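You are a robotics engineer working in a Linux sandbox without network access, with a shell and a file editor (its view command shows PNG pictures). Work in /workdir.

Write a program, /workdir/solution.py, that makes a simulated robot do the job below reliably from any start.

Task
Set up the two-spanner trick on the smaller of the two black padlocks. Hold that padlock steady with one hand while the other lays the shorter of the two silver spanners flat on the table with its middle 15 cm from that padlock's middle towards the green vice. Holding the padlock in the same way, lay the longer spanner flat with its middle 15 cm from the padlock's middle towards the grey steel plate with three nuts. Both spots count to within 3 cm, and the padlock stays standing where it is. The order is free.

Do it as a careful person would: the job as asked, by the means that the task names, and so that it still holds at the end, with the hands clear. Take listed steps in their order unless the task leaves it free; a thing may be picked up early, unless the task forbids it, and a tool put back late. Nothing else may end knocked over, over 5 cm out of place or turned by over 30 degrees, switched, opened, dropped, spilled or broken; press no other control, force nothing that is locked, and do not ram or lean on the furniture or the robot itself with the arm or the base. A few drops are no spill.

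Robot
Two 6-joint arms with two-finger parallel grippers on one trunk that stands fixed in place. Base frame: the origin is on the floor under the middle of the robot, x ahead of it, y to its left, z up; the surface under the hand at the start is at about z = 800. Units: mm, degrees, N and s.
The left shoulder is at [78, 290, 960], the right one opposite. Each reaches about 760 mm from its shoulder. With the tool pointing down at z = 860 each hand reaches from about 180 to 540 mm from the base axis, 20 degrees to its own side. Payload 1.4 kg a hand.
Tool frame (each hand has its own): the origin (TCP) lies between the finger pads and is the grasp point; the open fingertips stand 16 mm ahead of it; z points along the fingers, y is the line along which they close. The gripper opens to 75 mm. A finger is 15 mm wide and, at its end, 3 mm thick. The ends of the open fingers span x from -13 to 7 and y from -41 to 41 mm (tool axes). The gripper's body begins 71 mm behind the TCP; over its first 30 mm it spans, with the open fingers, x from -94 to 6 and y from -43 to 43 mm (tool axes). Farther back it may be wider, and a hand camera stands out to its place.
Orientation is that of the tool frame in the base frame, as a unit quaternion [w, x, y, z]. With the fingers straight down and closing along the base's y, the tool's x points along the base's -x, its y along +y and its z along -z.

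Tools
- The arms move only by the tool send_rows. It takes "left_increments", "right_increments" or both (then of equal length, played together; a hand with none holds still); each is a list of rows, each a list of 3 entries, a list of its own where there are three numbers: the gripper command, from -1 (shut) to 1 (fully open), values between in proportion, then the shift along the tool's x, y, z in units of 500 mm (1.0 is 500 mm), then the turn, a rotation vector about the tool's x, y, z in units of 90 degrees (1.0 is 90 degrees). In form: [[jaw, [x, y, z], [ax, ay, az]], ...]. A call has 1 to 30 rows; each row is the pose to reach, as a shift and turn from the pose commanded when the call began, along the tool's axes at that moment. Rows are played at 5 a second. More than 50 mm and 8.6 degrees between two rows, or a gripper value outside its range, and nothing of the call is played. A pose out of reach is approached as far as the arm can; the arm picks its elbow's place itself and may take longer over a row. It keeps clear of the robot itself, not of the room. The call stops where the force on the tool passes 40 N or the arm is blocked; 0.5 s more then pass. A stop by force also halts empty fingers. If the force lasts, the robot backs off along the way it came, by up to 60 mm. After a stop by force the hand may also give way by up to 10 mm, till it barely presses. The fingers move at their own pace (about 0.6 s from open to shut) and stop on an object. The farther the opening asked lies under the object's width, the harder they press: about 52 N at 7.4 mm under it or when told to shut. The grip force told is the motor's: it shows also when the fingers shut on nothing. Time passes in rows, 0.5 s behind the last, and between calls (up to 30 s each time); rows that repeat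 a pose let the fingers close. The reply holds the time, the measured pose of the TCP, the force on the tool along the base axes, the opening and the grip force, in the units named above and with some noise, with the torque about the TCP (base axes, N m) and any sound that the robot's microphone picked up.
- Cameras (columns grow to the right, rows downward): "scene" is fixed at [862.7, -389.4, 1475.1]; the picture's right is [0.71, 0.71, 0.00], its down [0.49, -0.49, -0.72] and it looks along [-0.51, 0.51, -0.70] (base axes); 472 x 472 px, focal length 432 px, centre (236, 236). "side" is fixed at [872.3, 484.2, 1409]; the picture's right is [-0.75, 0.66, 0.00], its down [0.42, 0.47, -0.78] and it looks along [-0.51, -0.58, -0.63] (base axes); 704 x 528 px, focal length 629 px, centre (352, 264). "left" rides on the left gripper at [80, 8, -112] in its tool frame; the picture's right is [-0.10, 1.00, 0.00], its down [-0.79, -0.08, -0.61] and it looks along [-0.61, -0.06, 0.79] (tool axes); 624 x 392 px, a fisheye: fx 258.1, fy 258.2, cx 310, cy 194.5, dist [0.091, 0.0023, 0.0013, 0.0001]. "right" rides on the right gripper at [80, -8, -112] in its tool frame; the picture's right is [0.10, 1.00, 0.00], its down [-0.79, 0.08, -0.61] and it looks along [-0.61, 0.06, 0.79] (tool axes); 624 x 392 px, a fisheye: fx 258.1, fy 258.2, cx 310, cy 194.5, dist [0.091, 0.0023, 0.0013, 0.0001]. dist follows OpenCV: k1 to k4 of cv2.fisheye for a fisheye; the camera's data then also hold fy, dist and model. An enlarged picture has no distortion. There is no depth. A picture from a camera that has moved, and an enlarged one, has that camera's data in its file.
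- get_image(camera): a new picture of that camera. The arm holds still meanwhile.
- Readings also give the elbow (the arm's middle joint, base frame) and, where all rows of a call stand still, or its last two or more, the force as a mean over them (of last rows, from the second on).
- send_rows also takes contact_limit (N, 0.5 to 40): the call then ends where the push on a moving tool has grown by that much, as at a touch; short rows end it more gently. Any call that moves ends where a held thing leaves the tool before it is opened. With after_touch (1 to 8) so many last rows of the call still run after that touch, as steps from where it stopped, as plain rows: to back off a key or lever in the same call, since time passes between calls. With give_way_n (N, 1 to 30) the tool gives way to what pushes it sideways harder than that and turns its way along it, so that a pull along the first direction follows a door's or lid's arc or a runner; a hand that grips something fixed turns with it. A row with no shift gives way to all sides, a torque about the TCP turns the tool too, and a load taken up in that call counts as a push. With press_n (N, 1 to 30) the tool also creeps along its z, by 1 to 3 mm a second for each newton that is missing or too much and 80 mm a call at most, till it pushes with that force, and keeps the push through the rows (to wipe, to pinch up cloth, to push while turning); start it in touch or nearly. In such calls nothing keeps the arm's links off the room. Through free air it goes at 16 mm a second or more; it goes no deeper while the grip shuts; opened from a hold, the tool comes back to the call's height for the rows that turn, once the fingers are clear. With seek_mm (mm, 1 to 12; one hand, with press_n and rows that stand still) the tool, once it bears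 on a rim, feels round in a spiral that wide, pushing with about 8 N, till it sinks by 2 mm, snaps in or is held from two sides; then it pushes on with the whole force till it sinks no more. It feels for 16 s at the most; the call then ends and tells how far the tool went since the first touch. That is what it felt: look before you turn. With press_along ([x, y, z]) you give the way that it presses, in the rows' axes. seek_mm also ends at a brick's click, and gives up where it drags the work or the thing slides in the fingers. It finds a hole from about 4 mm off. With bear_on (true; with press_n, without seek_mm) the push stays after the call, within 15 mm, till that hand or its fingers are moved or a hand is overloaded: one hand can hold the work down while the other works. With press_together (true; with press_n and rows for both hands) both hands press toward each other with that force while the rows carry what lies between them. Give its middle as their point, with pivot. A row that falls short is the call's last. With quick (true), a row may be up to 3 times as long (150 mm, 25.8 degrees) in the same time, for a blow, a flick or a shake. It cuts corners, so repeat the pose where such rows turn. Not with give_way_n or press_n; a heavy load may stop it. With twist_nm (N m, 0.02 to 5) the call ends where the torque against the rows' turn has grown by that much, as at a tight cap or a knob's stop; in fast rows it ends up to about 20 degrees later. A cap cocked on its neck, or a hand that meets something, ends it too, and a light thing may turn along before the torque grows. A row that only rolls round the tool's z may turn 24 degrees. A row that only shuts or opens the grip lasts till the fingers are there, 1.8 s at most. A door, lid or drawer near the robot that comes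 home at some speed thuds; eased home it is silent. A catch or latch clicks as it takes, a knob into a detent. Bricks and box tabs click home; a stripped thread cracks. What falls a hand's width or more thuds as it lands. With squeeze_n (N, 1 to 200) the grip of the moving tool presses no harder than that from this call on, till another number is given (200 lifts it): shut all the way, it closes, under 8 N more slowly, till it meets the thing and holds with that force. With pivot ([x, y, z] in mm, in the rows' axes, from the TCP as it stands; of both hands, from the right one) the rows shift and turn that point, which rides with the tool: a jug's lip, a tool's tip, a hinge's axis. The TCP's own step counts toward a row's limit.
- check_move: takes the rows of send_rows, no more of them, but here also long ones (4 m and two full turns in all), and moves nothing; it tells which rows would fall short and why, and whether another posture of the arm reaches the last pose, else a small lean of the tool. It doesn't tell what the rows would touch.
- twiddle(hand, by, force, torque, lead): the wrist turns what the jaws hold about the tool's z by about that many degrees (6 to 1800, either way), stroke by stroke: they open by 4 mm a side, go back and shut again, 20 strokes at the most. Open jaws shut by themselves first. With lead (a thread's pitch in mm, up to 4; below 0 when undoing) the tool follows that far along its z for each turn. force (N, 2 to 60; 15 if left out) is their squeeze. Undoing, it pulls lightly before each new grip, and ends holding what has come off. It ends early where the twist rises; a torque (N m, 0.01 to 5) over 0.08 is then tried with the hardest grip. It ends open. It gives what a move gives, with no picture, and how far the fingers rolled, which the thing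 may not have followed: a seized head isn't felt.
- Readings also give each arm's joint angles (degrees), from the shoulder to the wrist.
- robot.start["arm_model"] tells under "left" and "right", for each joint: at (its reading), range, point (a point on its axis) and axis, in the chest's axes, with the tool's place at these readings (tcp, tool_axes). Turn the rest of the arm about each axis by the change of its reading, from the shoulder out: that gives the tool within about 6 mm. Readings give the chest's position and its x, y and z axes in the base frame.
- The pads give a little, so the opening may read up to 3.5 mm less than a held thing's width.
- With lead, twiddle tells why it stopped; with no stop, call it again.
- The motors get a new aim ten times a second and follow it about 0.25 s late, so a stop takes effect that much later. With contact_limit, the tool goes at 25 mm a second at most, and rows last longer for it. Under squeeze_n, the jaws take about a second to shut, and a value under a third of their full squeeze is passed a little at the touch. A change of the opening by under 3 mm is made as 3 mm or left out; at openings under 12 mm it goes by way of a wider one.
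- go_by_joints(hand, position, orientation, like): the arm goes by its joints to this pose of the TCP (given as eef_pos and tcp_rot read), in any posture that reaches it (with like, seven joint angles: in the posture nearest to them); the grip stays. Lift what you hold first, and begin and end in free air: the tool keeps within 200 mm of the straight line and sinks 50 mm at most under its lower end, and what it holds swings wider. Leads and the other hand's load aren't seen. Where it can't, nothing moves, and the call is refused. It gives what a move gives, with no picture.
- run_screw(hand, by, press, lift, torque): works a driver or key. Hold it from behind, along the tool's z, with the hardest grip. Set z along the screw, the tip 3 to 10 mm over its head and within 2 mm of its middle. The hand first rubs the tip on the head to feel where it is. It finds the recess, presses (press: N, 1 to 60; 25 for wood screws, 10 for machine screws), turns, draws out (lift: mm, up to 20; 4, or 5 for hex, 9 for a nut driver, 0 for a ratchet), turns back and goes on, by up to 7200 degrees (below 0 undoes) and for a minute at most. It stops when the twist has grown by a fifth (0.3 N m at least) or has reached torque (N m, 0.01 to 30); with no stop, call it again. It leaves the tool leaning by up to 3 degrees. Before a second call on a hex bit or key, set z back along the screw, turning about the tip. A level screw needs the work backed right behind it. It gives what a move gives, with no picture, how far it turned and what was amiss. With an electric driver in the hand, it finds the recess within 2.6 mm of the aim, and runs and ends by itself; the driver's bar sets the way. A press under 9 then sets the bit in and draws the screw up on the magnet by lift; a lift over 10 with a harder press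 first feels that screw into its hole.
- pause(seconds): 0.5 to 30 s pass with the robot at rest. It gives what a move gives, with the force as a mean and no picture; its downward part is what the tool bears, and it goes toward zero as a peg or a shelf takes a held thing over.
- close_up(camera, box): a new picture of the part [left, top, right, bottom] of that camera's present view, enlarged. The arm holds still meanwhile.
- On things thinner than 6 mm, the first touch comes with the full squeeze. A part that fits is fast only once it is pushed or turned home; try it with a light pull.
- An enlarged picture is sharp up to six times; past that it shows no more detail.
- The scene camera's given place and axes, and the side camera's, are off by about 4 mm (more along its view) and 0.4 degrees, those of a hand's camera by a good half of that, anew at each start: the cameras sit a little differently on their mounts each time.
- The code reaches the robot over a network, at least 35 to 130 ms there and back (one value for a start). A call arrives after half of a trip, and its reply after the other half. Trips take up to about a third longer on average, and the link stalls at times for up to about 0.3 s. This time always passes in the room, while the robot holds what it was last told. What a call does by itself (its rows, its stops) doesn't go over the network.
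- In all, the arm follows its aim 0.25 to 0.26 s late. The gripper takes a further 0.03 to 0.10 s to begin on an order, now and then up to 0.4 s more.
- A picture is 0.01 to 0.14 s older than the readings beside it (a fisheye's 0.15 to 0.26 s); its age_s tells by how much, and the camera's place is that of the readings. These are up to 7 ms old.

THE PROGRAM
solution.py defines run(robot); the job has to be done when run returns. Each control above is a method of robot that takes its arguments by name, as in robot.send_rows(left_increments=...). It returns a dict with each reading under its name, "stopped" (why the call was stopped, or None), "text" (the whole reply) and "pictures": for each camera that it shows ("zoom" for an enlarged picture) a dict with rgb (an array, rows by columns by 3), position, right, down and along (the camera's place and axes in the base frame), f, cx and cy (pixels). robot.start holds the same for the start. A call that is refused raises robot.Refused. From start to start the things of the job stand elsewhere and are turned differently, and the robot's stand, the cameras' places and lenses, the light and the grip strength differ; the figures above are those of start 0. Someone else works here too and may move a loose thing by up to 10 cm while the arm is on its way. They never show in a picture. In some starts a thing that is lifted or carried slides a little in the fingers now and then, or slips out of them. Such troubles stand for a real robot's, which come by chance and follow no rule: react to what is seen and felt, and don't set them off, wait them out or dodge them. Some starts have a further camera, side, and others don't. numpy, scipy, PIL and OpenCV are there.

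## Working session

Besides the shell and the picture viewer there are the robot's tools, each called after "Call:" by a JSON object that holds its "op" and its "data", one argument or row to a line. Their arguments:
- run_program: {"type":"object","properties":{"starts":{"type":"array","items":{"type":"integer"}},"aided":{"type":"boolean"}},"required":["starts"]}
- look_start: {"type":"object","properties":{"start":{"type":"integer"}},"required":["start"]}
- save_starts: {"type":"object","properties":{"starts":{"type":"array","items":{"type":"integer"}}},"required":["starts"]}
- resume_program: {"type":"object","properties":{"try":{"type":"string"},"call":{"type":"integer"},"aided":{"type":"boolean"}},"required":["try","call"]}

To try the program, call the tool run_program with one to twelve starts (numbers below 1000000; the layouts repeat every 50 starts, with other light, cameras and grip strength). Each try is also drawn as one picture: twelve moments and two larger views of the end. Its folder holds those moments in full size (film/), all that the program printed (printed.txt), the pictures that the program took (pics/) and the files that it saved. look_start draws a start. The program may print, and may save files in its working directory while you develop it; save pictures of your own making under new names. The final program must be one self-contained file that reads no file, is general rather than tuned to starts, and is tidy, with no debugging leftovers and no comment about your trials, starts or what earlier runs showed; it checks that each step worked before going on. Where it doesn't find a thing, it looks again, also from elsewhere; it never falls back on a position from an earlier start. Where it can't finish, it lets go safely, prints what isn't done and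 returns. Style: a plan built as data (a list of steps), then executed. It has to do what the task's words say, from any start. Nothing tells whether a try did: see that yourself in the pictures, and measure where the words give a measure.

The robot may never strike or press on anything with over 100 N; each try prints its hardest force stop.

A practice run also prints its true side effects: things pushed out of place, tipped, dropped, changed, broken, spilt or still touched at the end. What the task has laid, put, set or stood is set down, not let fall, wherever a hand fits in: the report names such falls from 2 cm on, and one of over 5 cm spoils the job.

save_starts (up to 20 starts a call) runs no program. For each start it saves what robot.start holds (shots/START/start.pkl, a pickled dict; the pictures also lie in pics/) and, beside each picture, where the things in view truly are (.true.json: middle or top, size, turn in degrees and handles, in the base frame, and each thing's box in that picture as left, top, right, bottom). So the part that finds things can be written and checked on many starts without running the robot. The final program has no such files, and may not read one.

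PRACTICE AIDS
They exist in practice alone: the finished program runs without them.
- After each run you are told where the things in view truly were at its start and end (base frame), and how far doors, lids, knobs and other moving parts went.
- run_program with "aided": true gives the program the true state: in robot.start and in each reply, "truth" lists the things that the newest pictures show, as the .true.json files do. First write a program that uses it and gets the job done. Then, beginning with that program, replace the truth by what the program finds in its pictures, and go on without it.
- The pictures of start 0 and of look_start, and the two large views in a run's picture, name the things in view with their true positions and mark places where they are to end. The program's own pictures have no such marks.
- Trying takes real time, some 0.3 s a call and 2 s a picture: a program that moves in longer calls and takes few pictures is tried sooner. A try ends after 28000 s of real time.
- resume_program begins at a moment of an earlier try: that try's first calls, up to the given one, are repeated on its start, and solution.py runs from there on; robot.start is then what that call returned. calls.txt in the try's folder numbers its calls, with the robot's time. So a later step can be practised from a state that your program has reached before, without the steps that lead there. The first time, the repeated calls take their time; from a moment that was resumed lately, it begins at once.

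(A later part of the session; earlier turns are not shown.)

```bash
cd /workdir/dev; ls; wc -l p*.py; cat p0_head.py p1_view.py
```

```text
build.py
common.py
fingertips_old.py
geo.jpg
lib0.py
m_scene0.jpg
m_scene1.jpg
m_side0.jpg
m_side1.jpg
o.jpg
o2.jpg
p0_head.py
p1_view.py
p2_find.py
p3_arm.py
p4_plan.py
p5_hand.py
p6_job.py
p_view.py
reg.txt
sol.py
t_crop.py
t_find.py
t_geo.py
t_kin.py
t_l.py
t_loc.py
t_ov.py
t_pics.py
t_plan.py
t_plat.py
t_plat2.py
t_reg.py
t_sv.py
t_sv2.py
x_dbg.py
x_exp1.py
x_log.py
   87 p0_head.py
  190 p1_view.py
  215 p2_find.py
  123 p3_arm.py
  133 p4_plan.py
   94 p5_hand.py
  229 p6_job.py
  154 p_view.py
 1225 total
"""Lays two spanners beside a padlock, which the other hand holds steady each time.

Units are mm, degrees and N. All places are those of the scene camera's picture of the table.
The arms' readings are some degrees off, so a hand finds its true place by matching the wood's
grain in its own camera to that picture.
"""
from dataclasses import dataclass, replace
from itertools import combinations, product

import cv2
import numpy as np
from scipy import ndimage, optimize
from scipy.spatial import distance
from scipy.spatial.transform import Rotation

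TABLE_Z = 800.0


class Setback(Exception):
    """A step didn't work out."""


def turn(vector):
    """Rotation matrix of a rotation vector."""
    return Rotation.from_rotvec(np.radians(vector)).as_matrix()


def turn_of(matrix):
    """Rotation vector of a rotation matrix."""
    return np.degrees(Rotation.from_matrix(matrix).as_rotvec())


def about(axis, angle):
    """Rotation matrices about x, y or z (0, 1, 2) for an array of angles."""
    angle = np.radians(angle)
    i, j = (axis + 1) % 3, (axis + 2) % 3
    matrix = np.zeros(np.shape(angle) + (3, 3))
    matrix[..., axis, axis] = 1
    matrix[..., i, i] = matrix[..., j, j] = np.cos(angle)
    matrix[..., j, i] = np.sin(angle)
    matrix[..., i, j] = -np.sin(angle)
    return matrix


def heading(angle):
    return np.stack([np.cos(np.radians(angle)), np.sin(np.radians(angle))], -1)


def wrap(angle, period=180.0):
    return (angle + period / 2) % period - period / 2


def norm(vector):
    return np.linalg.norm(vector, axis=-1)


def ramp(value, low, high):
    return np.clip((value - low) / (high - low), 0, 1)


def on_table(xy, height=0.0):
    xy = np.asarray(xy, float)
    return np.concatenate([xy, np.full(xy.shape[:-1] + (1,), TABLE_Z + height)], -1)


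def mesh(*lines):
    return np.stack(np.meshgrid(*lines, indexing="ij"), -1)


@dataclass
class Thing:
    """A box on the table: its middle, the direction of its long side and its size."""
    xy: np.ndarray
    yaw: float
    length: float
    width: float
    height: float
    match: float = 1.0

    def place(self, local):
        """Base coordinates of points given along and across the thing and above the table."""
        return np.asarray(local, float) @ about(2, self.yaw).T + on_table(self.xy)

    def distance(self, points):
        local = (points - on_table(self.xy, self.height / 2)) @ about(2, self.yaw)
        beyond = np.abs(local) - np.array([self.length, self.width, self.height]) / 2
        return norm(np.maximum(beyond, 0)) + np.minimum(beyond.max(-1), 0)
# Pictures and the map of the table

MAP_X, MAP_Y, MAP_MM = (100.0, 1150.0), (-1000.0, 900.0), 1.5
GRAIN_SCALES = (5.0, 2.5, 1.3)
GOOD_MATCH = 0.65


class View:
    """A picture with its camera's place (`at`) and axes (columns: right, down, along)."""

    def __init__(self, picture):
        self.rgb = np.ascontiguousarray(picture["rgb"][..., :3], np.uint8)
        self.at = np.array(picture["position"], float)
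        u, _, vt = np.linalg.svd(np.array([picture[k] for k in ("right", "down", "along")], float).T)
        self.axes = u @ vt
        self.focal = np.array([picture["f"], picture.get("fy", picture["f"])], float)
        self.centre = np.array([picture["cx"], picture["cy"]], float) - 0.5
        self.lens = [*picture["dist"][::-1], 1] if picture.get("model") == "fisheye" else None
        self.clear = np.ones(self.rgb.shape[:2], np.float32)
        self.red, self.green, self.blue = cv2.split(cv2.GaussianBlur(self.rgb.astype(np.float32), (0, 0), 0.6))
        self.orange = self.red - self.blue
        woody = (self.red > 40) & (self.orange > 0.35 * self.red) & (self.red > 0.9 * self.green)
        woody &= self.green > self.blue
        self.wood_red = np.percentile(self.red[woody], 60) if woody.any() else 255.0
        self.wood_orange = np.median(self.orange[woody]) if woody.any() else 160.0
        self.woody = woody.astype(np.float32)
        bright = (woody & (self.red > 0.55 * self.wood_red)).astype(np.uint8)
        self.wood = (woody * cv2.morphologyEx(bright, cv2.MORPH_CLOSE, np.ones((9, 9), np.uint8))).astype(np.float32)

    def project(self, points):
        """Pixels of points; far outside the picture for those that the lens doesn't cover."""
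        q = (np.asarray(points, float) - self.at) @ self.axes
        if self.lens is None:
            scale, seen = 1 / np.maximum(q[..., 2], 1e-3), q[..., 2] > 1
        else:
            radius = np.hypot(q[..., 0], q[..., 1]) + 1e-9
            angle = np.arctan2(radius, q[..., 2])
            scale, seen = angle * np.polyval(self.lens, angle ** 2) / radius, angle < 1.08
        return np.where(seen[..., None], q[..., :2] * scale[..., None] * self.focal + self.centre, -1e4)

    def ray(self, pixel):
        q = (np.asarray(pixel, float) - self.centre) / self.focal
        radius = np.linalg.norm(q) + 1e-9
        angle = np.arctan(radius)
        if self.lens is not None:
            for _ in range(10):
                angle = radius / np.polyval(self.lens, angle ** 2)
        return self.axes @ np.append(q / radius * np.sin(angle), np.cos(angle))

    def spot(self, pixel, height):
        """Where a pixel's ray passes this high over the table."""
        ray = self.ray(pixel)
        return (self.at + ray * (TABLE_Z + height - self.at[2]) / min(ray[2], -1e-3))[:2]

    def sample(self, image, points):
        """Values of an image of this view at a two-dimensional array of points; 0 outside it."""
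        uv = self.project(points).astype(np.float32)
        return cv2.remap(image, uv[..., 0], uv[..., 1], cv2.INTER_LINEAR)

    def hide(self, corners, rim):
        """Marks what a convex body covers in the picture, and a rim round it, as not seen."""
        corners = np.asarray(corners, float)
        uv = self.project(np.concatenate([np.linspace(a, b, 8) for a, b in combinations(corners, 2)]))
        uv = uv[uv[:, 0] > -5000]
        if len(uv) > 2:
            outline = cv2.convexHull(uv.round().astype(np.int32))
            cv2.fillConvexPoly(self.clear, outline, 0)
            cv2.polylines(self.clear, [outline], True, 0, 2 * rim + 1)

    def hide_balls(self, balls):
        for (u, v), ball in zip(self.project(balls[:, :3]), balls):
            radius = (1.3 * ball[3] + 5) * self.focal[0] / norm(ball[:3] - self.at)
            cv2.circle(self.clear, (int(u), int(v)), int(radius) + 2, 0, -1)


def table_grid(pitch, height=0.0):
    return on_table(mesh(np.arange(*MAP_X, pitch), np.arange(*MAP_Y, pitch)), height)


def blur(image, sigma):
    if sigma <= 5:
        return cv2.GaussianBlur(image, (0, 0), sigma)
    small = cv2.resize(image, None, fx=3 / sigma, fy=3 / sigma, interpolation=cv2.INTER_AREA)
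    return cv2.resize(cv2.GaussianBlur(small, (0, 0), 3), image.shape[::-1], interpolation=cv2.INTER_LINEAR)


def grain(view, points):
    """The wood's pattern at a grid of table points, from coarse to fine, and where it is seen."""
    wood = cv2.erode(view.wood * view.clear, np.ones((5, 5), np.uint8), borderValue=0)
    seen = (view.sample(wood, points) > 0.99).astype(np.float32)
    light = view.sample(np.log(view.green + 0.5 * (view.red + view.blue) + 20), points)

    def mean(image, sigma):
        return blur(image * seen, sigma / MAP_MM) / (blur(seen, sigma / MAP_MM) + 1e-4)

    layers = []
    for scale in GRAIN_SCALES:
        band = mean(light, scale) - mean(light, 3 * scale)
        layers.append(np.clip(band / np.sqrt(mean(band ** 2, 50) + 2e-5), -4, 4) * seen)
    return layers, seen


class TableMap:
    """The table top seen from above, in which a camera can find its own place."""

    def __init__(self, view):
        self.points = table_grid(MAP_MM)
        self.layers, self.seen = grain(view, self.points)

    def add(self, view):
        """Fills gaps from a view whose place is known."""
        layers, seen = grain(view, self.points)
        sharp = norm(self.points - view.at) ** 2 / (view.at[2] - TABLE_Z) < 4.5 * view.focal[0]
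        new = (seen > self.seen) & sharp
        for mine, theirs in zip(self.layers + [self.seen], layers + [seen]):
            mine[new] = theirs[new]

    @staticmethod
    def read(image, x, y):
        col, row = (y - MAP_Y[0]) / MAP_MM, (x - MAP_X[0]) / MAP_MM
        return cv2.remap(image, col.astype(np.float32), row.astype(np.float32), cv2.INTER_LINEAR)

    def locate(self, view, pivot, doubt):
        """Corrects the view's place by the grain, trying shifts and turns about `pivot` of some
        `doubt` degrees. Returns how well the grain matches, from 0 to 1; a poor match changes nothing."""
        height = view.at[2] - TABLE_Z
        near = norm(self.points[..., :2] - view.at[:2]) < max(3.0 * height, 260)
        if height < 5 or not near.any():
            return 0.0
        part = ndimage.find_objects(near.astype(np.uint8))[0]
        layers, seen = grain(view, self.points[part])
        use = (seen > 0) & near[part] & (blur(self.seen, 15)[part] > 0.3)
        if use.sum() < 2000:
            return 0.0
        rays = self.points[part][use] - view.at
        chance = norm(rays) ** -1.5
        random = np.random.default_rng(0)
        pick = random.choice(len(rays), 8000, p=chance / chance.sum())
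        rays, values = rays[pick].astype(np.float32), [layer[use][pick] for layer in layers]
        steps = np.array([0.05] * 3 + [0.3] * 3)
        prior = np.diag([1 / 6.0] * 3 + [1 / 10.0] * 3) ** 2 / 100

        def placed(errors):
            turns = turn(errors[:, :3])
            return pivot + turns @ (view.at - pivot) + errors[:, 3:], turns

        def look(image, errors, count):
            at, turns = (a.astype(np.float32) for a in placed(errors))
            x, y, z = np.moveaxis(turns @ rays[:count].T, 1, 0)
            reach = (TABLE_Z - at[:, 2:]) / np.minimum(z, -1e-3)
            return self.read(image, at[:, :1] + reach * x, at[:, 1:2] + reach * y)

        def match(level, errors, count):
            got, own = look(self.layers[level], errors, count), values[level][:count]
            return got @ own / np.sqrt((got ** 2).sum(1) * (own @ own) + 1e-6)

        def refine(error, level, count):
            for _ in range(15):
                got = look(self.layers[level], error + np.vstack([0 * steps, np.diag(steps), -np.diag(steps)]), count)
                miss = values[level][:count] - got[0]
                weight = (look(self.seen, error[None], count)[0] > 0.99) / np.sqrt(1 + (miss / 1.5) ** 2)
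                slope = (got[1:7] - got[7:]).T / (2 * steps) * weight[:, None]
                step = np.linalg.solve(slope.T @ slope + count * prior, slope.T @ (miss * weight) - count * prior @ error)
                error = error + 1.3 * step
                if np.all(np.abs(step) < 0.1 * steps):
                    break
            return error

        for wider in (1, 1, 1.5, 1.5, 2, 2):
            trials = wider * random.normal(0, [doubt, doubt, doubt, 6, 6, 3], (3000, 6))
            score = np.concatenate([match(0, batch, 1000) for batch in np.split(trials, 10)])
            seeds = [np.zeros(6), *trials[np.argsort(-score)[:7]]]
            found = np.array([refine(refine(seed, 0, 1500), 1, 2000) for seed in seeds])
            best = refine(refine(found[np.argmax(match(1, found, 8000))], 1, 8000), 2, 8000)[None]
            overlap = (look(self.seen, best, 8000) > 0.99).mean()
            quality = float(match(1, best, 8000)[0] / np.sqrt(max(overlap, 0.3)))
            if quality > GOOD_MATCH:
                at, turns = placed(best)
                view.at, view.axes = at[0], turns[0] @ view.axes
                break
        return quality


def box_round(xy, height):
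    """The smallest box round some places; its match is the share of it that they fill."""
    middle, (length, width), yaw = cv2.minAreaRect(xy.astype(np.float32))
    if width > length:
        length, width, yaw = width, length, yaw + 90
    fill = len(xy) * MAP_MM ** 2 / ((length + MAP_MM) * (width + MAP_MM))
    return Thing(np.array(middle), wrap(yaw), length, width, height, fill)
```

```bash
cd /workdir/dev; cat p2_find.py
```

```text
# Finding the things

SPANNER_TOP = 6.0
PADLOCK_SIZE = np.array([38.0, 15.0, 33.0])
PADLOCK_TOP = 57.0
SHACKLE_RADIUS = 12.5


def best_fit(score, start, steps):
    """The parameters near `start` with the highest score."""
    start, steps = np.asarray(start, float), np.asarray(steps, float)
    simplex = np.vstack([np.zeros(len(start)), np.eye(len(start))])
    found = optimize.minimize(lambda x: -score(start + x * steps), simplex[0], method="Nelder-Mead",
                              options=dict(initial_simplex=simplex, xatol=0.03, fatol=np.inf))
    return start + found.x * steps


def greyness(view):
    return ramp((view.blue + 4) / (view.red + 8), 0.32, 0.72).astype(np.float32)


def steel(view, points, pitch):
    """How much greyer than their surroundings the points of a grid are: glare pales the wood too."""
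    pale = view.sample(np.clip((view.blue + 4) / (view.red + 8), 0, 1) * view.clear, points)
    around = cv2.medianBlur((255 * pale).astype(np.uint8), 2 * int(36 / pitch) + 1) / 255
    around = np.clip(around, min(np.median(pale[pale > 0]), 0.3) if pale.any() else 0, 0.7)
    return ramp((pale - around) / (1 - around), 0.15, 0.6).astype(np.float32)


def spanner_shape(offsets, yaw, length):
    """How far places lie outside a double open-ended spanner, and how far along it (0 to 1)."""
    u = np.abs(offsets @ heading(yaw)) / length
    v = np.abs(offsets @ heading(yaw + 90)) / length
    handle = np.maximum(v - 0.039, u - 0.36)
    head = np.maximum(np.hypot(u - 0.409, v) - 0.091, 0.044 - np.hypot(np.minimum(u - 0.42, 0), v))
    return np.minimum(handle, head) * length, 2 * u


def fit_spanner(view, guess, lift=0.0, measure=False):
    """The spanner near a guess, `lift` over the table. With `measure` its length is fitted too,
    for which both heads have to be in sight."""
    points = guess.place(mesh(np.arange(-135, 135, 1.2), np.arange(-45, 45, 1.2), [SPANNER_TOP + lift])[:, :, 0])
    clear = view.sample(view.clear, points) > 0.99
    grey, xy = steel(view, points, 1.2)[clear], points[clear][:, :2]

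    def shape(x):
        return spanner_shape(xy - x[:2], x[2], x[3] if measure else guess.length)

    def score(x):
        return (2 * grey - 1) @ ramp(shape(x)[0], 1.5, -1.5)

    size = 4 if measure else 3
    seeds = [np.array([*(guess.xy + heading(guess.yaw) * shift + heading(guess.yaw + 90) * aside), guess.yaw, guess.length + more])
             for shift in range(-16, 17, 4) for aside in (-7, 0, 7) for more in ((-16, 0, 16) if measure else (0,))]
    x = best_fit(score, max(seeds, key=score)[:size], [3, 3, 2, 6][:size])
    length = x[3] if measure else guess.length
    outside, along = shape(x)
    matches = []
    for zone, least in ((along < 0.6, 250), (along > 0.66, 500 if measure else 170)):
        inner, outer = zone & (outside < -1), zone & (outside > 3) & (outside < 9)
        enough = inner.sum() > least * (length / 176) ** 2 and outer.any()
        matches.append(grey[inner].mean() - grey[outer].mean() if enough else 0.0)
    return Thing(x[:2], wrap(x[2]), length, 0.2 * length, 8.0, min(matches))


def find_spanners(view):
    """All spanners that lie in full sight."""
    points = table_grid(3.0, SPANNER_TOP)
    grey = (2 * steel(view, points, 3.0) - 1) * view.sample(view.clear, points)
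    offsets = mesh(*[np.arange(-114, 115, 3.0)] * 2)
    yaws = np.arange(-90, 90, 6.0)
    scores = []
    for yaw in yaws:
        outside, along = spanner_shape(offsets, yaw, 190.0)
        inner, outer = (outside < 0) & (along < 0.8), (outside > 5) & (outside < 14) & (along < 0.8)
        scores.append(cv2.filter2D(grey, -1, (inner / inner.sum() - outer / outer.sum()).astype(np.float32)))
    score, turned = np.max(scores, 0), yaws[np.argmax(scores, 0)]
    peaks = (score == ndimage.maximum_filter(score, 13)) & (score > 0.7)
    found = []
    for row, col in np.argwhere(peaks)[np.argsort(-score[peaks])][:8]:
        if all(other.distance(points[row, col]) > 5 for other in found):
            fit = fit_spanner(view, Thing(points[row, col, :2], turned[row, col], 190.0, 38.0, 8.0), measure=True)
            if fit.match > 0.55 and 150 < fit.length < 235:
                found.append(fit)
    return found


def blackness(view):
    return np.minimum(ramp(view.red / view.wood_red, 0.70, 0.45), ramp(view.orange / view.wood_orange, 0.65, 0.35))


def padlock_outline(count):
    """Points round the padlock's body as seen from above: a lens with blunt ends."""
    angle = np.linspace(0, 2 * np.pi, count, endpoint=False)
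    u = np.sign(np.cos(angle)) * np.abs(np.cos(angle)) ** 0.35
    v = np.sign(np.sin(angle)) * np.abs(np.sin(angle)) ** 0.35 * (1 - 0.3 * u ** 2)
    return np.stack([u, v], -1) * PADLOCK_SIZE[:2] / 2


def shackle_line(count):
    """Points along the middle of the padlock's shackle."""
    angle = np.linspace(-40, 220, count)
    bend = heading(np.clip(angle, 0, 180)) * SHACKLE_RADIUS
    leg = np.radians(np.abs(angle - np.clip(angle, 0, 180))) * SHACKLE_RADIUS
    return np.stack([bend[:, 0], 0 * angle, 41.5 + bend[:, 1] - leg], -1)


def fit_padlock(view, guess, measure=False):
    """The standing black padlock near a guess. With `measure` its size is fitted too."""
    body = np.array([(*point, z) for point in padlock_outline(36) for z in (0, PADLOCK_SIZE[2])])
    middle = view.project(on_table(guess.xy, 16))
    per_mm = view.focal[0] / np.linalg.norm(on_table(guess.xy, 16) - view.at)
    skip = max(1, int(per_mm / 1.2))
    pixels = mesh(*[np.arange(-int(50 * per_mm), int(50 * per_mm), skip) + int(c) for c in middle]).reshape(-1, 2)
    pixels = pixels[(pixels >= 0).all(1) & (pixels < view.clear.shape[::-1]).all(1)]
    pixels = pixels[view.clear[pixels[:, 1], pixels[:, 0]] > 0]
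    black, wood = (image[pixels[:, 1], pixels[:, 0]] for image in (blackness(view), view.wood))
    if black.sum() < 20:
        return replace(guess, match=0.0)

    def seen(x, local):
        return view.project(replace(guess, xy=x[:2], yaw=x[2]).place(local * (x[3] if measure else 1)))

    def outside(x):
        hull = cv2.convexHull(seen(x, body).astype(np.float32))[:, 0]
        edges = np.roll(hull, -1, 0) - hull
        normals = np.stack([edges[:, 1], -edges[:, 0]], -1) / (norm(edges)[:, None] + 1e-9)
        return (pixels @ normals.T - (hull * normals).sum(1)).max(1) / per_mm

    def score(x):
        return weight @ ramp(outside(x), skip / per_mm, -skip / per_mm)

    size, weight = 4 if measure else 3, 2 * black - 1
    turns = range(0, 180, 20) if measure else (0,)
    x = max((np.array([*guess.xy, guess.yaw + more, 1.0])[:size] for more in turns), key=score)
    for steps in ([4, 4, 10, 0.1], [1, 1, 5, 0.03]):
        x = best_fit(score, x, steps[:size])
        free = norm(pixels[:, None] - seen(x, shackle_line(16))).min(1) > 4.5 * per_mm
        weight = (2 * black - 1) * free
    beyond, scale = outside(x), x[3] if measure else 1.0
    inner, outer = free & (beyond < -1), free & (beyond > 1.5) & (beyond < 6)
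    in_sight = (beyond < 0).sum() * skip ** 2 / cv2.contourArea(cv2.convexHull(seen(x, body).astype(np.float32)))
    enough = inner.any() and outer.any() and in_sight > (0.85 if measure else 0.5)
    match = black[inner].mean() - black[outer].mean() if enough and (wood[outer].mean() > 0.5 or not measure) else 0.0
    return Thing(x[:2], wrap(x[2]), *(PADLOCK_SIZE[:2] * scale), PADLOCK_TOP * scale, match)


def find_padlocks(view):
    """All standing black padlocks in full sight."""
    black = (blackness(view) * view.clear > 0.7) & (view.blue < view.red + 20)
    labels, count = ndimage.label(cv2.morphologyEx(black.astype(np.uint8), cv2.MORPH_OPEN, np.ones((3, 3), np.uint8)))
    found = []
    for k in range(1, count + 1):
        pixels = np.argwhere(labels == k)[:, ::-1]
        xy = view.spot(pixels.mean(0), 16)
        area = len(pixels) * (np.linalg.norm(on_table(xy) - view.at) / view.focal[0]) ** 2
        if 300 < area < 3000 and len(pixels) > 50 and MAP_X[0] < xy[0] < MAP_X[1] and MAP_Y[0] < xy[1] < MAP_Y[1]:
            fit = fit_padlock(view, Thing(xy, 0.0, *PADLOCK_SIZE), measure=True)
            if fit.match > 0.75 and 0.85 < fit.length / PADLOCK_SIZE[0] < 1.5:
                found.append(fit)
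    return found


def find_plate(view):
    """The grey oblong plate: flat, four-cornered and with three nuts along its middle."""
    points = table_grid(MAP_MM, 6.0)
    grey = (view.sample(greyness(view) * view.clear, points) > 0.6).astype(np.uint8)
    grey = ndimage.binary_fill_holes(cv2.morphologyEx(grey, cv2.MORPH_CLOSE, np.ones((5, 5), np.uint8)))
    labels, count = ndimage.label(cv2.morphologyEx(grey.astype(np.uint8), cv2.MORPH_OPEN, np.ones((21, 21), np.uint8)))
    found = []
    for k in range(1, count + 1):
        box = box_round(points[labels == k][:, :2], 30.0)
        if 220 < box.length < 310 and 60 < box.width < 115 and box.match > 0.8:
            around = box.place(mesh(np.linspace(-1, 1, 15) * (box.length / 2 + 10), np.array([-1, 1]) * (box.width / 2 + 10), [6.0])[:, :, 0])
            strip = box.place(mesh(np.linspace(-0.47, 0.47, 90) * box.length, np.arange(-12, 13, 2), [10.0])[:, :, 0])
            light = view.sample(view.green, strip)
            bumps = np.abs(light - np.median(light)).mean(1).reshape(9, 10).mean(1)
            if view.sample(view.clear, around).min() > 0.99 and bumps[[1, 4, 7]].mean() > 1.3 * bumps[[2, 3, 5, 6]].mean():
                found.append(box)
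    return max(found, key=lambda box: box.match, default=None)


def find_vice(view):
    """The big green thing on the table, placed by the middle of its picture."""
    green = (view.green > 1.15 * view.red + 3) & (view.green > 1.02 * view.blue) & (view.green < 2.2 * view.blue)
    green = cv2.morphologyEx((green * view.clear).astype(np.uint8), cv2.MORPH_OPEN, np.ones((3, 3), np.uint8))
    labels, count = ndimage.label(cv2.morphologyEx(green, cv2.MORPH_CLOSE, np.ones((9, 9), np.uint8)))
    if not count:
        return None
    blob = labels == 1 + np.argmax(np.bincount(labels.ravel())[1:])
    pixels = np.argwhere(blob)[:, ::-1]
    xy = view.spot(pixels.mean(0), 50)
    area = len(pixels) * (np.linalg.norm(on_table(xy, 50) - view.at) / view.focal[0]) ** 2
    rim = np.argwhere(cv2.dilate(blob.astype(np.uint8), np.ones((9, 9), np.uint8)) > blob)[::5, ::-1]
    beside = np.array([view.at + 100 * view.ray(pixel) for pixel in rim])
    whole = (view.sample(view.clear, beside[None]) > 0.5).mean() - 4 * np.mean(np.any((rim == 0) | (rim + 1 == view.clear.shape[::-1]), 1))
    return Thing(xy, 0.0, 200.0, 200.0, 140.0, whole) if 8000 < area < 60000 else None


def find_clutter(views, known):
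    """Boxes round whatever else stands on the wood, as seen from at least two places."""
    points = table_grid(MAP_MM)
    seen = [view.sample(view.clear, points) > 0.99 for view in views]
    bare = np.any([sight & (view.sample(view.woody, points) > 0.5) for view, sight in zip(views, seen)], 0)
    other = cv2.morphologyEx(((np.sum(seen, 0) > 1) & ~bare).astype(np.uint8), cv2.MORPH_OPEN, np.ones((5, 5), np.uint8))
    labels, _ = ndimage.label(other)
    found = []
    for k, part in enumerate(ndimage.find_objects(labels), 1):
        part = tuple(slice(max(span.start - 8, 0), span.stop + 8) for span in part)
        blob = labels[part] == k
        rim = cv2.dilate(blob.astype(np.uint8), np.ones((15, 15), np.uint8)) > blob
        box = box_round(points[part][blob][:, :2], 65.0)
        if bare[part][rim].mean() > 0.6 and box.length < 350 and all(thing.distance(on_table(box.xy, 4)) > 8 for thing in known):
            found.append(replace(box, length=box.length + 12, width=box.width + 12))
    return found
```

```bash
cd /workdir/dev; cat p3_arm.py p4_plan.py
```

```text
# The arms' shape and reach. A pose is (x, y, z, yaw, tilt, lean): at 0, 0, 0 the fingers point down and
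# close along y; tilt swings them forward, lean sideways. Bodies are sets of balls (x, y, z, radius).

SIDES = {"left": 1, "right": -1}
UPPER_ARM, FOREARM = 264.0, 252.2
JOINT_RANGES = np.array([[-148, -88, 2, -88, 15, -118], [173, 118, 168, 88, 165, 118]])
PLATFORM = Thing(np.array([36.0, 0.0]), 90.0, 870.0, 270.0, 70.0)
OPEN = 75.0

FINGER = np.array([[2, 1, 11, 4], [0, 2, 0, 6], [-12, 2, -1, 5], [-1, 7, -18, 8], [-25, 4, -18, 9], [-5, 10, -38, 11],
                   [-40, 7, -38, 12], [-7, 13, -60, 14], [-45, 12, -60, 14], [-83, 12, -62, 14]], float)
PALM = np.array([*([x, y, -86, 21] for x in (-14, -44, -74) for y in (-25, 25)), *([-44, 0, z, 31] for z in (-120, -155, -185)),
                 [25, 0, -122, 11], [55, 0, -122, 11], [87, 0, -122, 17]], float)


def axes_of(poses):
    return about(2, poses[..., 3]) @ about(0, poses[..., 5]) @ about(1, 180 - poses[..., 4])


def pose_of(place, axes):
    yaw, lean = np.degrees([np.arctan2(-axes[0, 1], axes[1, 1]), np.arcsin(axes[2, 1])])
    forward, _, up = axes[:, 2] @ about(2, yaw) @ about(0, lean)
    return np.array([*place, yaw, np.degrees(np.arctan2(forward, -up)), lean])


def arm_base(side):
    return np.array([60.0, 300.0 * side, 960.0])


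def posture(side, place, axes):
    """Joint angles for a place and axes of the tool, the reach that is left over, and the arm's balls."""
    wrist = place - axes @ np.array([44.0, 0, 166.3]) - arm_base(side)
    swing = np.degrees(np.arctan2(wrist[..., 1], wrist[..., 0]))
    m = about(2, -swing) @ axes
    pitch, splay = np.arctan2(-m[..., 2, 2], m[..., 0, 2]), np.arcsin(np.clip(m[..., 1, 2], -1, 1))
    roll = np.arctan2(m[..., 1, 0], m[..., 1, 1])
    # Places in the arm's upright plane are complex numbers: height + i * outward.
    joint5 = wrist[..., 2] + 1j * (norm(wrist[..., :2]) - 20)
    joint4 = joint5 - 74j * np.exp(1j * pitch)
    bend = np.arccos(np.clip((abs(joint4) ** 2 - UPPER_ARM ** 2 - FOREARM ** 2) / (2 * UPPER_ARM * FOREARM), -1, 1))
    upper = np.angle(joint4) - np.angle(UPPER_ARM + FOREARM * np.exp(1j * bend))
    crank = bend + np.arctan2(60, 245)
    angles = np.degrees([upper, crank, pitch - upper - crank + np.pi / 2, np.pi / 2 + side * splay, -side * roll])
    elbow = UPPER_ARM * np.exp(1j * upper)
    knuckle = elbow - 60j * np.exp(1j * (upper + crank))
    spots = np.stack([*np.linspace(0 * elbow, elbow, 5), *np.linspace(knuckle, joint4, 6), (joint4 + joint5) / 2,
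                      joint5 + 40 * np.exp(1j * pitch), joint5 + 72 * np.exp(1j * pitch)], -1)
    across = heading(swing)[..., None, :] * (spots.imag + 20)[..., None]
    centres = np.concatenate([across, spots.real[..., None]], -1) + arm_base(side)
    balls = np.concatenate([centres, np.full(spots.shape + (1,), 42.0)], -1)
    return np.stack([-side * swing, *angles], -1), UPPER_ARM + FOREARM - abs(joint4), balls


def gripper_balls(gap):
    finger = FINGER + [0, gap / 2, 0, 0]
    return np.vstack([finger, finger * [1, -1, 1, 1], PALM])


def gripper_corners(gap):
    """Corners of the fingers and of the gripper's body, as they hide things from the hand's camera."""
    finger = np.array([(7, 0, 16), (-3, 0, 16), (7, 3, 16), (-3, 3, 16), (7, 0, -70), (7, 26, -70), (7, 26, -57),
                       (-90, 0, -70), (-90, 20, -70)]) + [0, gap / 2, 0]
    body = [*product((7, -94), (-45, 45), (-60, -92)), *product([7], (-gap / 2 - 26, gap / 2 + 26), [-60]),
            *product([-15], (-25, 25), [-150])]
    return finger, finger * [1, -1, 1], np.array(body, float)


def spanner_balls(spanner):
    """Balls along a lying spanner's handle and round its heads."""
    heads = [end * np.array([0.41, 0]) + 0.085 * heading(angle) for end in (1, -1) for angle in range(0, 360, 60)]
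    spots = np.vstack([heads, np.outer(np.linspace(-0.24, 0.24, 5), [1, 0])]) * spanner.length
    return np.c_[spanner.place(np.c_[spots, np.full(len(spots), 4.0)]), np.full(len(spots), 4.0)]


def into_base(balls, poses):
    centres = balls[..., :3] @ np.swapaxes(axes_of(poses), -1, -2) + poses[..., None, :3]
    return np.concatenate([centres, np.broadcast_to(balls[..., 3:], centres.shape[:-1] + (1,))], -1)


def into_tool(balls, poses):
    centres = (balls[..., :3] - poses[..., None, :3]) @ axes_of(poses)
    return np.concatenate([centres, np.broadcast_to(balls[..., 3:], centres.shape[:-1] + (1,))], -1)


def tip_depth(poses, gap):
    """How far the lowest corner of the fingers lies under the TCP."""
    corners = np.array(list(product((-3, 7), (-gap / 2, gap / 2), [16])))
    return -(axes_of(poses)[..., 2, :] @ corners.T).min(-1)


def above(hand, poses, height):
    """Poses higher up and, to stay in reach, a little nearer to the shoulder."""
    outward = poses[..., :2] - arm_base(hand.side)[:2]
    raised = np.array(poses, float)
    raised[..., :2] -= 0.3 * height * outward / norm(outward)[..., None]
    raised[..., 2] += height
    return raised


class Room:
    """What a hand has to keep clear of: things on the table, and the other arm's balls."""

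    def __init__(self, hand, things, other_arm):
        self.hand, self.other_arm = hand, other_arm
        self.things = [*things, replace(PLATFORM, xy=PLATFORM.xy + hand.shift[:2])]

    def margins(self, poses, gap, load=None):
        """For each pose, the mm to spare in reach, at the joints' stops, and to the other arm, the
        things and the table. `load` holds the balls of a carried thing, in the tool's frame."""
        hand, axes, place = self.hand, axes_of(poses), poses[..., :3] - self.hand.shift
        angles, reach, _ = posture(hand.side, place, hand.slant.T @ axes)
        stops = np.minimum(angles - JOINT_RANGES[0], JOINT_RANGES[1] - angles).min(-1)
        balls = hand.balls(poses, gap)
        table = (balls[..., 2] - balls[..., 3])[..., 2 * len(FINGER):].min(-1) - TABLE_Z
        if load is not None:
            balls = np.concatenate([balls, into_base(load, poses)], -2)
        centres, radii = balls[..., :3].astype(np.float32), balls[..., 3]
        apart = distance.cdist(centres.reshape(-1, 3), self.other_arm[:, :3]) - self.other_arm[:, 3]
        arm = (apart.min(1).reshape(radii.shape) - radii).min(-1)
        low, high = centres.reshape(-1, 3).min(0), centres.reshape(-1, 3).max(0)
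        near = [thing for thing in self.things if norm(np.clip(thing.xy, low[:2], high[:2]) - thing.xy) < thing.length + 60]
        things = np.min([(thing.distance(centres) - radii).min(-1) for thing in near], 0)
        return np.stack([reach - 1, 2 * (stops - 3), arm - 12, things - 2, table - 3], -1)
# Choosing grips and routes

HOVER = 70.0
CARRY = 16.0
PICK_GAP = 36.0


def search(cost, middle, spread, count=240, rounds=8):
    """The cheapest parameters found by drawing ever closer round the best ones."""
    random = np.random.default_rng(0)
    best, spread = np.array(middle, float), np.array(spread, float)
    for _ in range(rounds):
        trials = np.vstack([best, random.normal(middle, spread, (count, len(best)))])
        elite = trials[np.argsort(cost(trials))[:count // 10]]
        best, middle, spread = elite[0], elite.mean(0), 0.7 * elite.std(0) + 0.3 * spread
    return best


def crowding(margins):
    """A cost that grows as margins shrink under 25 mm, and steeply under 0."""
    return (np.maximum(1 - margins / 25, 0) ** 2 + np.maximum(1 - margins / 4, 0) + 3 * (margins < 0)).sum(-1)


def choose(options, what):
    """Searches each option, a (judge, middle, spread), and returns the cheapest outcome that keeps
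    all margins. A judge gives the margins, own cost and outcome of each set of parameters."""
    found = []
    for judge, middle, spread in options:
        def cost(trials):
            margins, extra, _ = judge(trials)
            return crowding(margins) + extra

        best = search(cost, middle, spread)[None]
        margins, _, outcome = judge(best)
        if margins.min() >= 0:
            found.append((cost(best)[0], outcome[0]))
    if not found:
        raise Setback(f"there is no clear way to {what}")
    return min(found, key=lambda pair: pair[0])


def bite(poses, spots):
    """How far within a finger's outline the best of some spots lies."""
    x, _, z = np.moveaxis((spots - poses[..., None, :3]) @ axes_of(poses), -1, 0)
    return np.min([7 - x, 16 - z, (x - z + 19) / np.sqrt(2)], 0).max(-1)


def plan_pinch(room, padlock):
    """The cost and pose of a pinch on the padlock: best across the ends of its body, else across
    its faces, and where the body is out of reach, on the near leg of its shackle."""
    hand, bearing = room.hand, room.hand.bearing(padlock.xy)
    body = padlock_outline(72) @ about(2, padlock.yaw)[:2, :2].T
    ends, faces = (bearing + wrap(padlock.yaw + more - bearing) for more in (90, 0))
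    leg = padlock.xy - SHACKLE_RADIUS * heading(faces)

    def option(middle, outline, heights, square, skew, reluctance):
        def judge(x):
            yaw, ahead, height = x[:, 0], x[:, 3:4], x[:, 4]
            poses = np.c_[middle + ahead * heading(yaw), TABLE_Z + height, x[:, :3]]
            widest = outline[np.argmax(heading(yaw + 90) @ outline.T, 1)]
            lines = [on_table(middle + end * widest)[:, None] + np.outer(np.linspace(*heights, 8), [0, 0, 1]) for end in (1, -1)]
            margins = np.c_[room.margins(poses, OPEN), room.margins(above(hand, poses, HOVER), OPEN)[:, :3] + 4,
                            4 * (np.minimum(*(bite(poses, line) for line in lines)) - 2),
                            3 * (height - tip_depth(poses, 2 * norm(outline).max()) - heights[0] + 3),
                            2 * (skew - abs(yaw - square))]
            extra = ((yaw - bearing) / 80) ** 2 + ((yaw - square) / skew) ** 2 + ((x[:, 1] - 25) / 60) ** 2 + (x[:, 2] / 8) ** 2
            return margins, extra + reluctance, poses

        return judge, [square, 35, 0, 0, np.mean(heights) + 8], [skew / 2, 20, 4, 6, 7]

    return choose([option(padlock.xy, body, (8, 29), ends, 35, 0), option(padlock.xy, body, (8, 29), faces, 12, 3),
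                   option(leg, 3 * heading(np.arange(0, 360, 10)), (38, 48), bearing, 45, 6)], "hold the padlock")


def swung(poses, centre, spot, yaw):
    """Poses turned to `yaw` about an upright axis through `centre`, which is taken to `spot`."""
    lever = about(2, yaw - poses[..., 3])[..., :2, :2] @ (poses[..., :2] - centre)[..., None]
    return np.concatenate([spot + lever[..., 0], poses[..., 2:3], np.asarray(yaw)[..., None], poses[..., 4:]], -1)


def lifted(poses, height=CARRY):
    return poses + [0, 0, height, 0, 0, 0]


def plan_grasp(pick_room, lay_room, spanner, spot):
    """The cost of a grip on the spanner's handle, and its poses for picking it up and for laying it
    on the spot. Both have the same tilt and lean, so that the spanner stays level."""
    hand = pick_room.hand
    bearing = hand.bearing(spot)

    def option(yaw):
        def judge(x):
            along, tilt, lean, last_yaw, aside = x[:, 0], x[:, 1], x[:, 2], x[:, 3], x[:, 4:]
            pick = np.c_[np.zeros((len(x), 3)), np.full(len(x), yaw), tilt, lean]
            pick[:, :2] = spanner.xy + along[:, None] * heading(yaw) - (axes_of(pick) @ [2, 0, 13])[:, :2]
            pick[:, 2] = TABLE_Z + tip_depth(pick, PICK_GAP)
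            lay = swung(pick, spanner.xy, spot + aside, last_yaw)
            load = into_tool(spanner_balls(spanner), pick)
            margins = [np.min([room.margins(poses, PICK_GAP, load), room.margins(lifted(poses), PICK_GAP, load),
                               room.margins(above(hand, poses, HOVER), OPEN) + 4], 0)
                       for room, poses in ((pick_room, pick), (lay_room, lay))]
            limits = [0.22 * spanner.length - abs(along), 42 - tilt, tilt + 25, 2 * (16 - abs(lean)), 3 * (12 - norm(aside))]
            extra = (along / 25) ** 2 + ((tilt - 10) / 40) ** 2 + (lean / 6) ** 2 + ((last_yaw - yaw) / 150) ** 2 + (norm(aside) / 7) ** 2
            return np.c_[margins[0], margins[1], 4 * np.transpose(limits)], extra, np.stack([pick, lay], 1)

        return judge, [0, 15, 0, bearing, 0, 0], [12, 15, 5, 40, 3, 3]

    first = hand.bearing(spanner.xy) + wrap(spanner.yaw - hand.bearing(spanner.xy))
    return choose([option(first), option(first - 180 * np.sign(first - hand.bearing(spanner.xy)))], "take and lay the spanner")


def plan_route(room, start, goal, load=None):
    """Poses from start to goal, bent round what is in the way. With a load they stay level."""
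    share = np.linspace(0, 1, 21)[:, None]
    gap = OPEN if load is None else 16.0
    allowed = np.minimum(room.margins(np.array([start, goal]), gap, load).min(0) - 1, 0)

    def ways(bends):
        arch, wave = bends[:, None, :6].copy(), bends[:, None, 6:]
        arch[..., 2] = abs(arch[..., 2])
        return start + share * (goal - start) + np.sin(np.pi * share) * arch + np.sin(2 * np.pi * share) * wave

    def cost(bends):
        crowd = crowding(room.margins(ways(bends), gap, load) - allowed)
        return crowd.mean(1) + 0.3 * crowd.max(1) + (bends ** 2).sum(1) / 150 ** 2

    spread = [60, 60, 40, 25, 10, 0, 25, 25, 0, 15, 0, 0] if load is None else [60, 60, 0, 35, 0, 0, 30, 30, 0, 20, 0, 0]
    way = ways(np.zeros((1, 12)))[0]
    if room.margins(way, gap, load).min() < 15:
        way = ways(search(cost, np.zeros(12), spread, 100, 6)[None])[0]
    if np.any(room.margins(way, gap, load) < allowed):
        raise Setback(f"the {room.hand.name} hand has no clear route")
    return way[1:]
```

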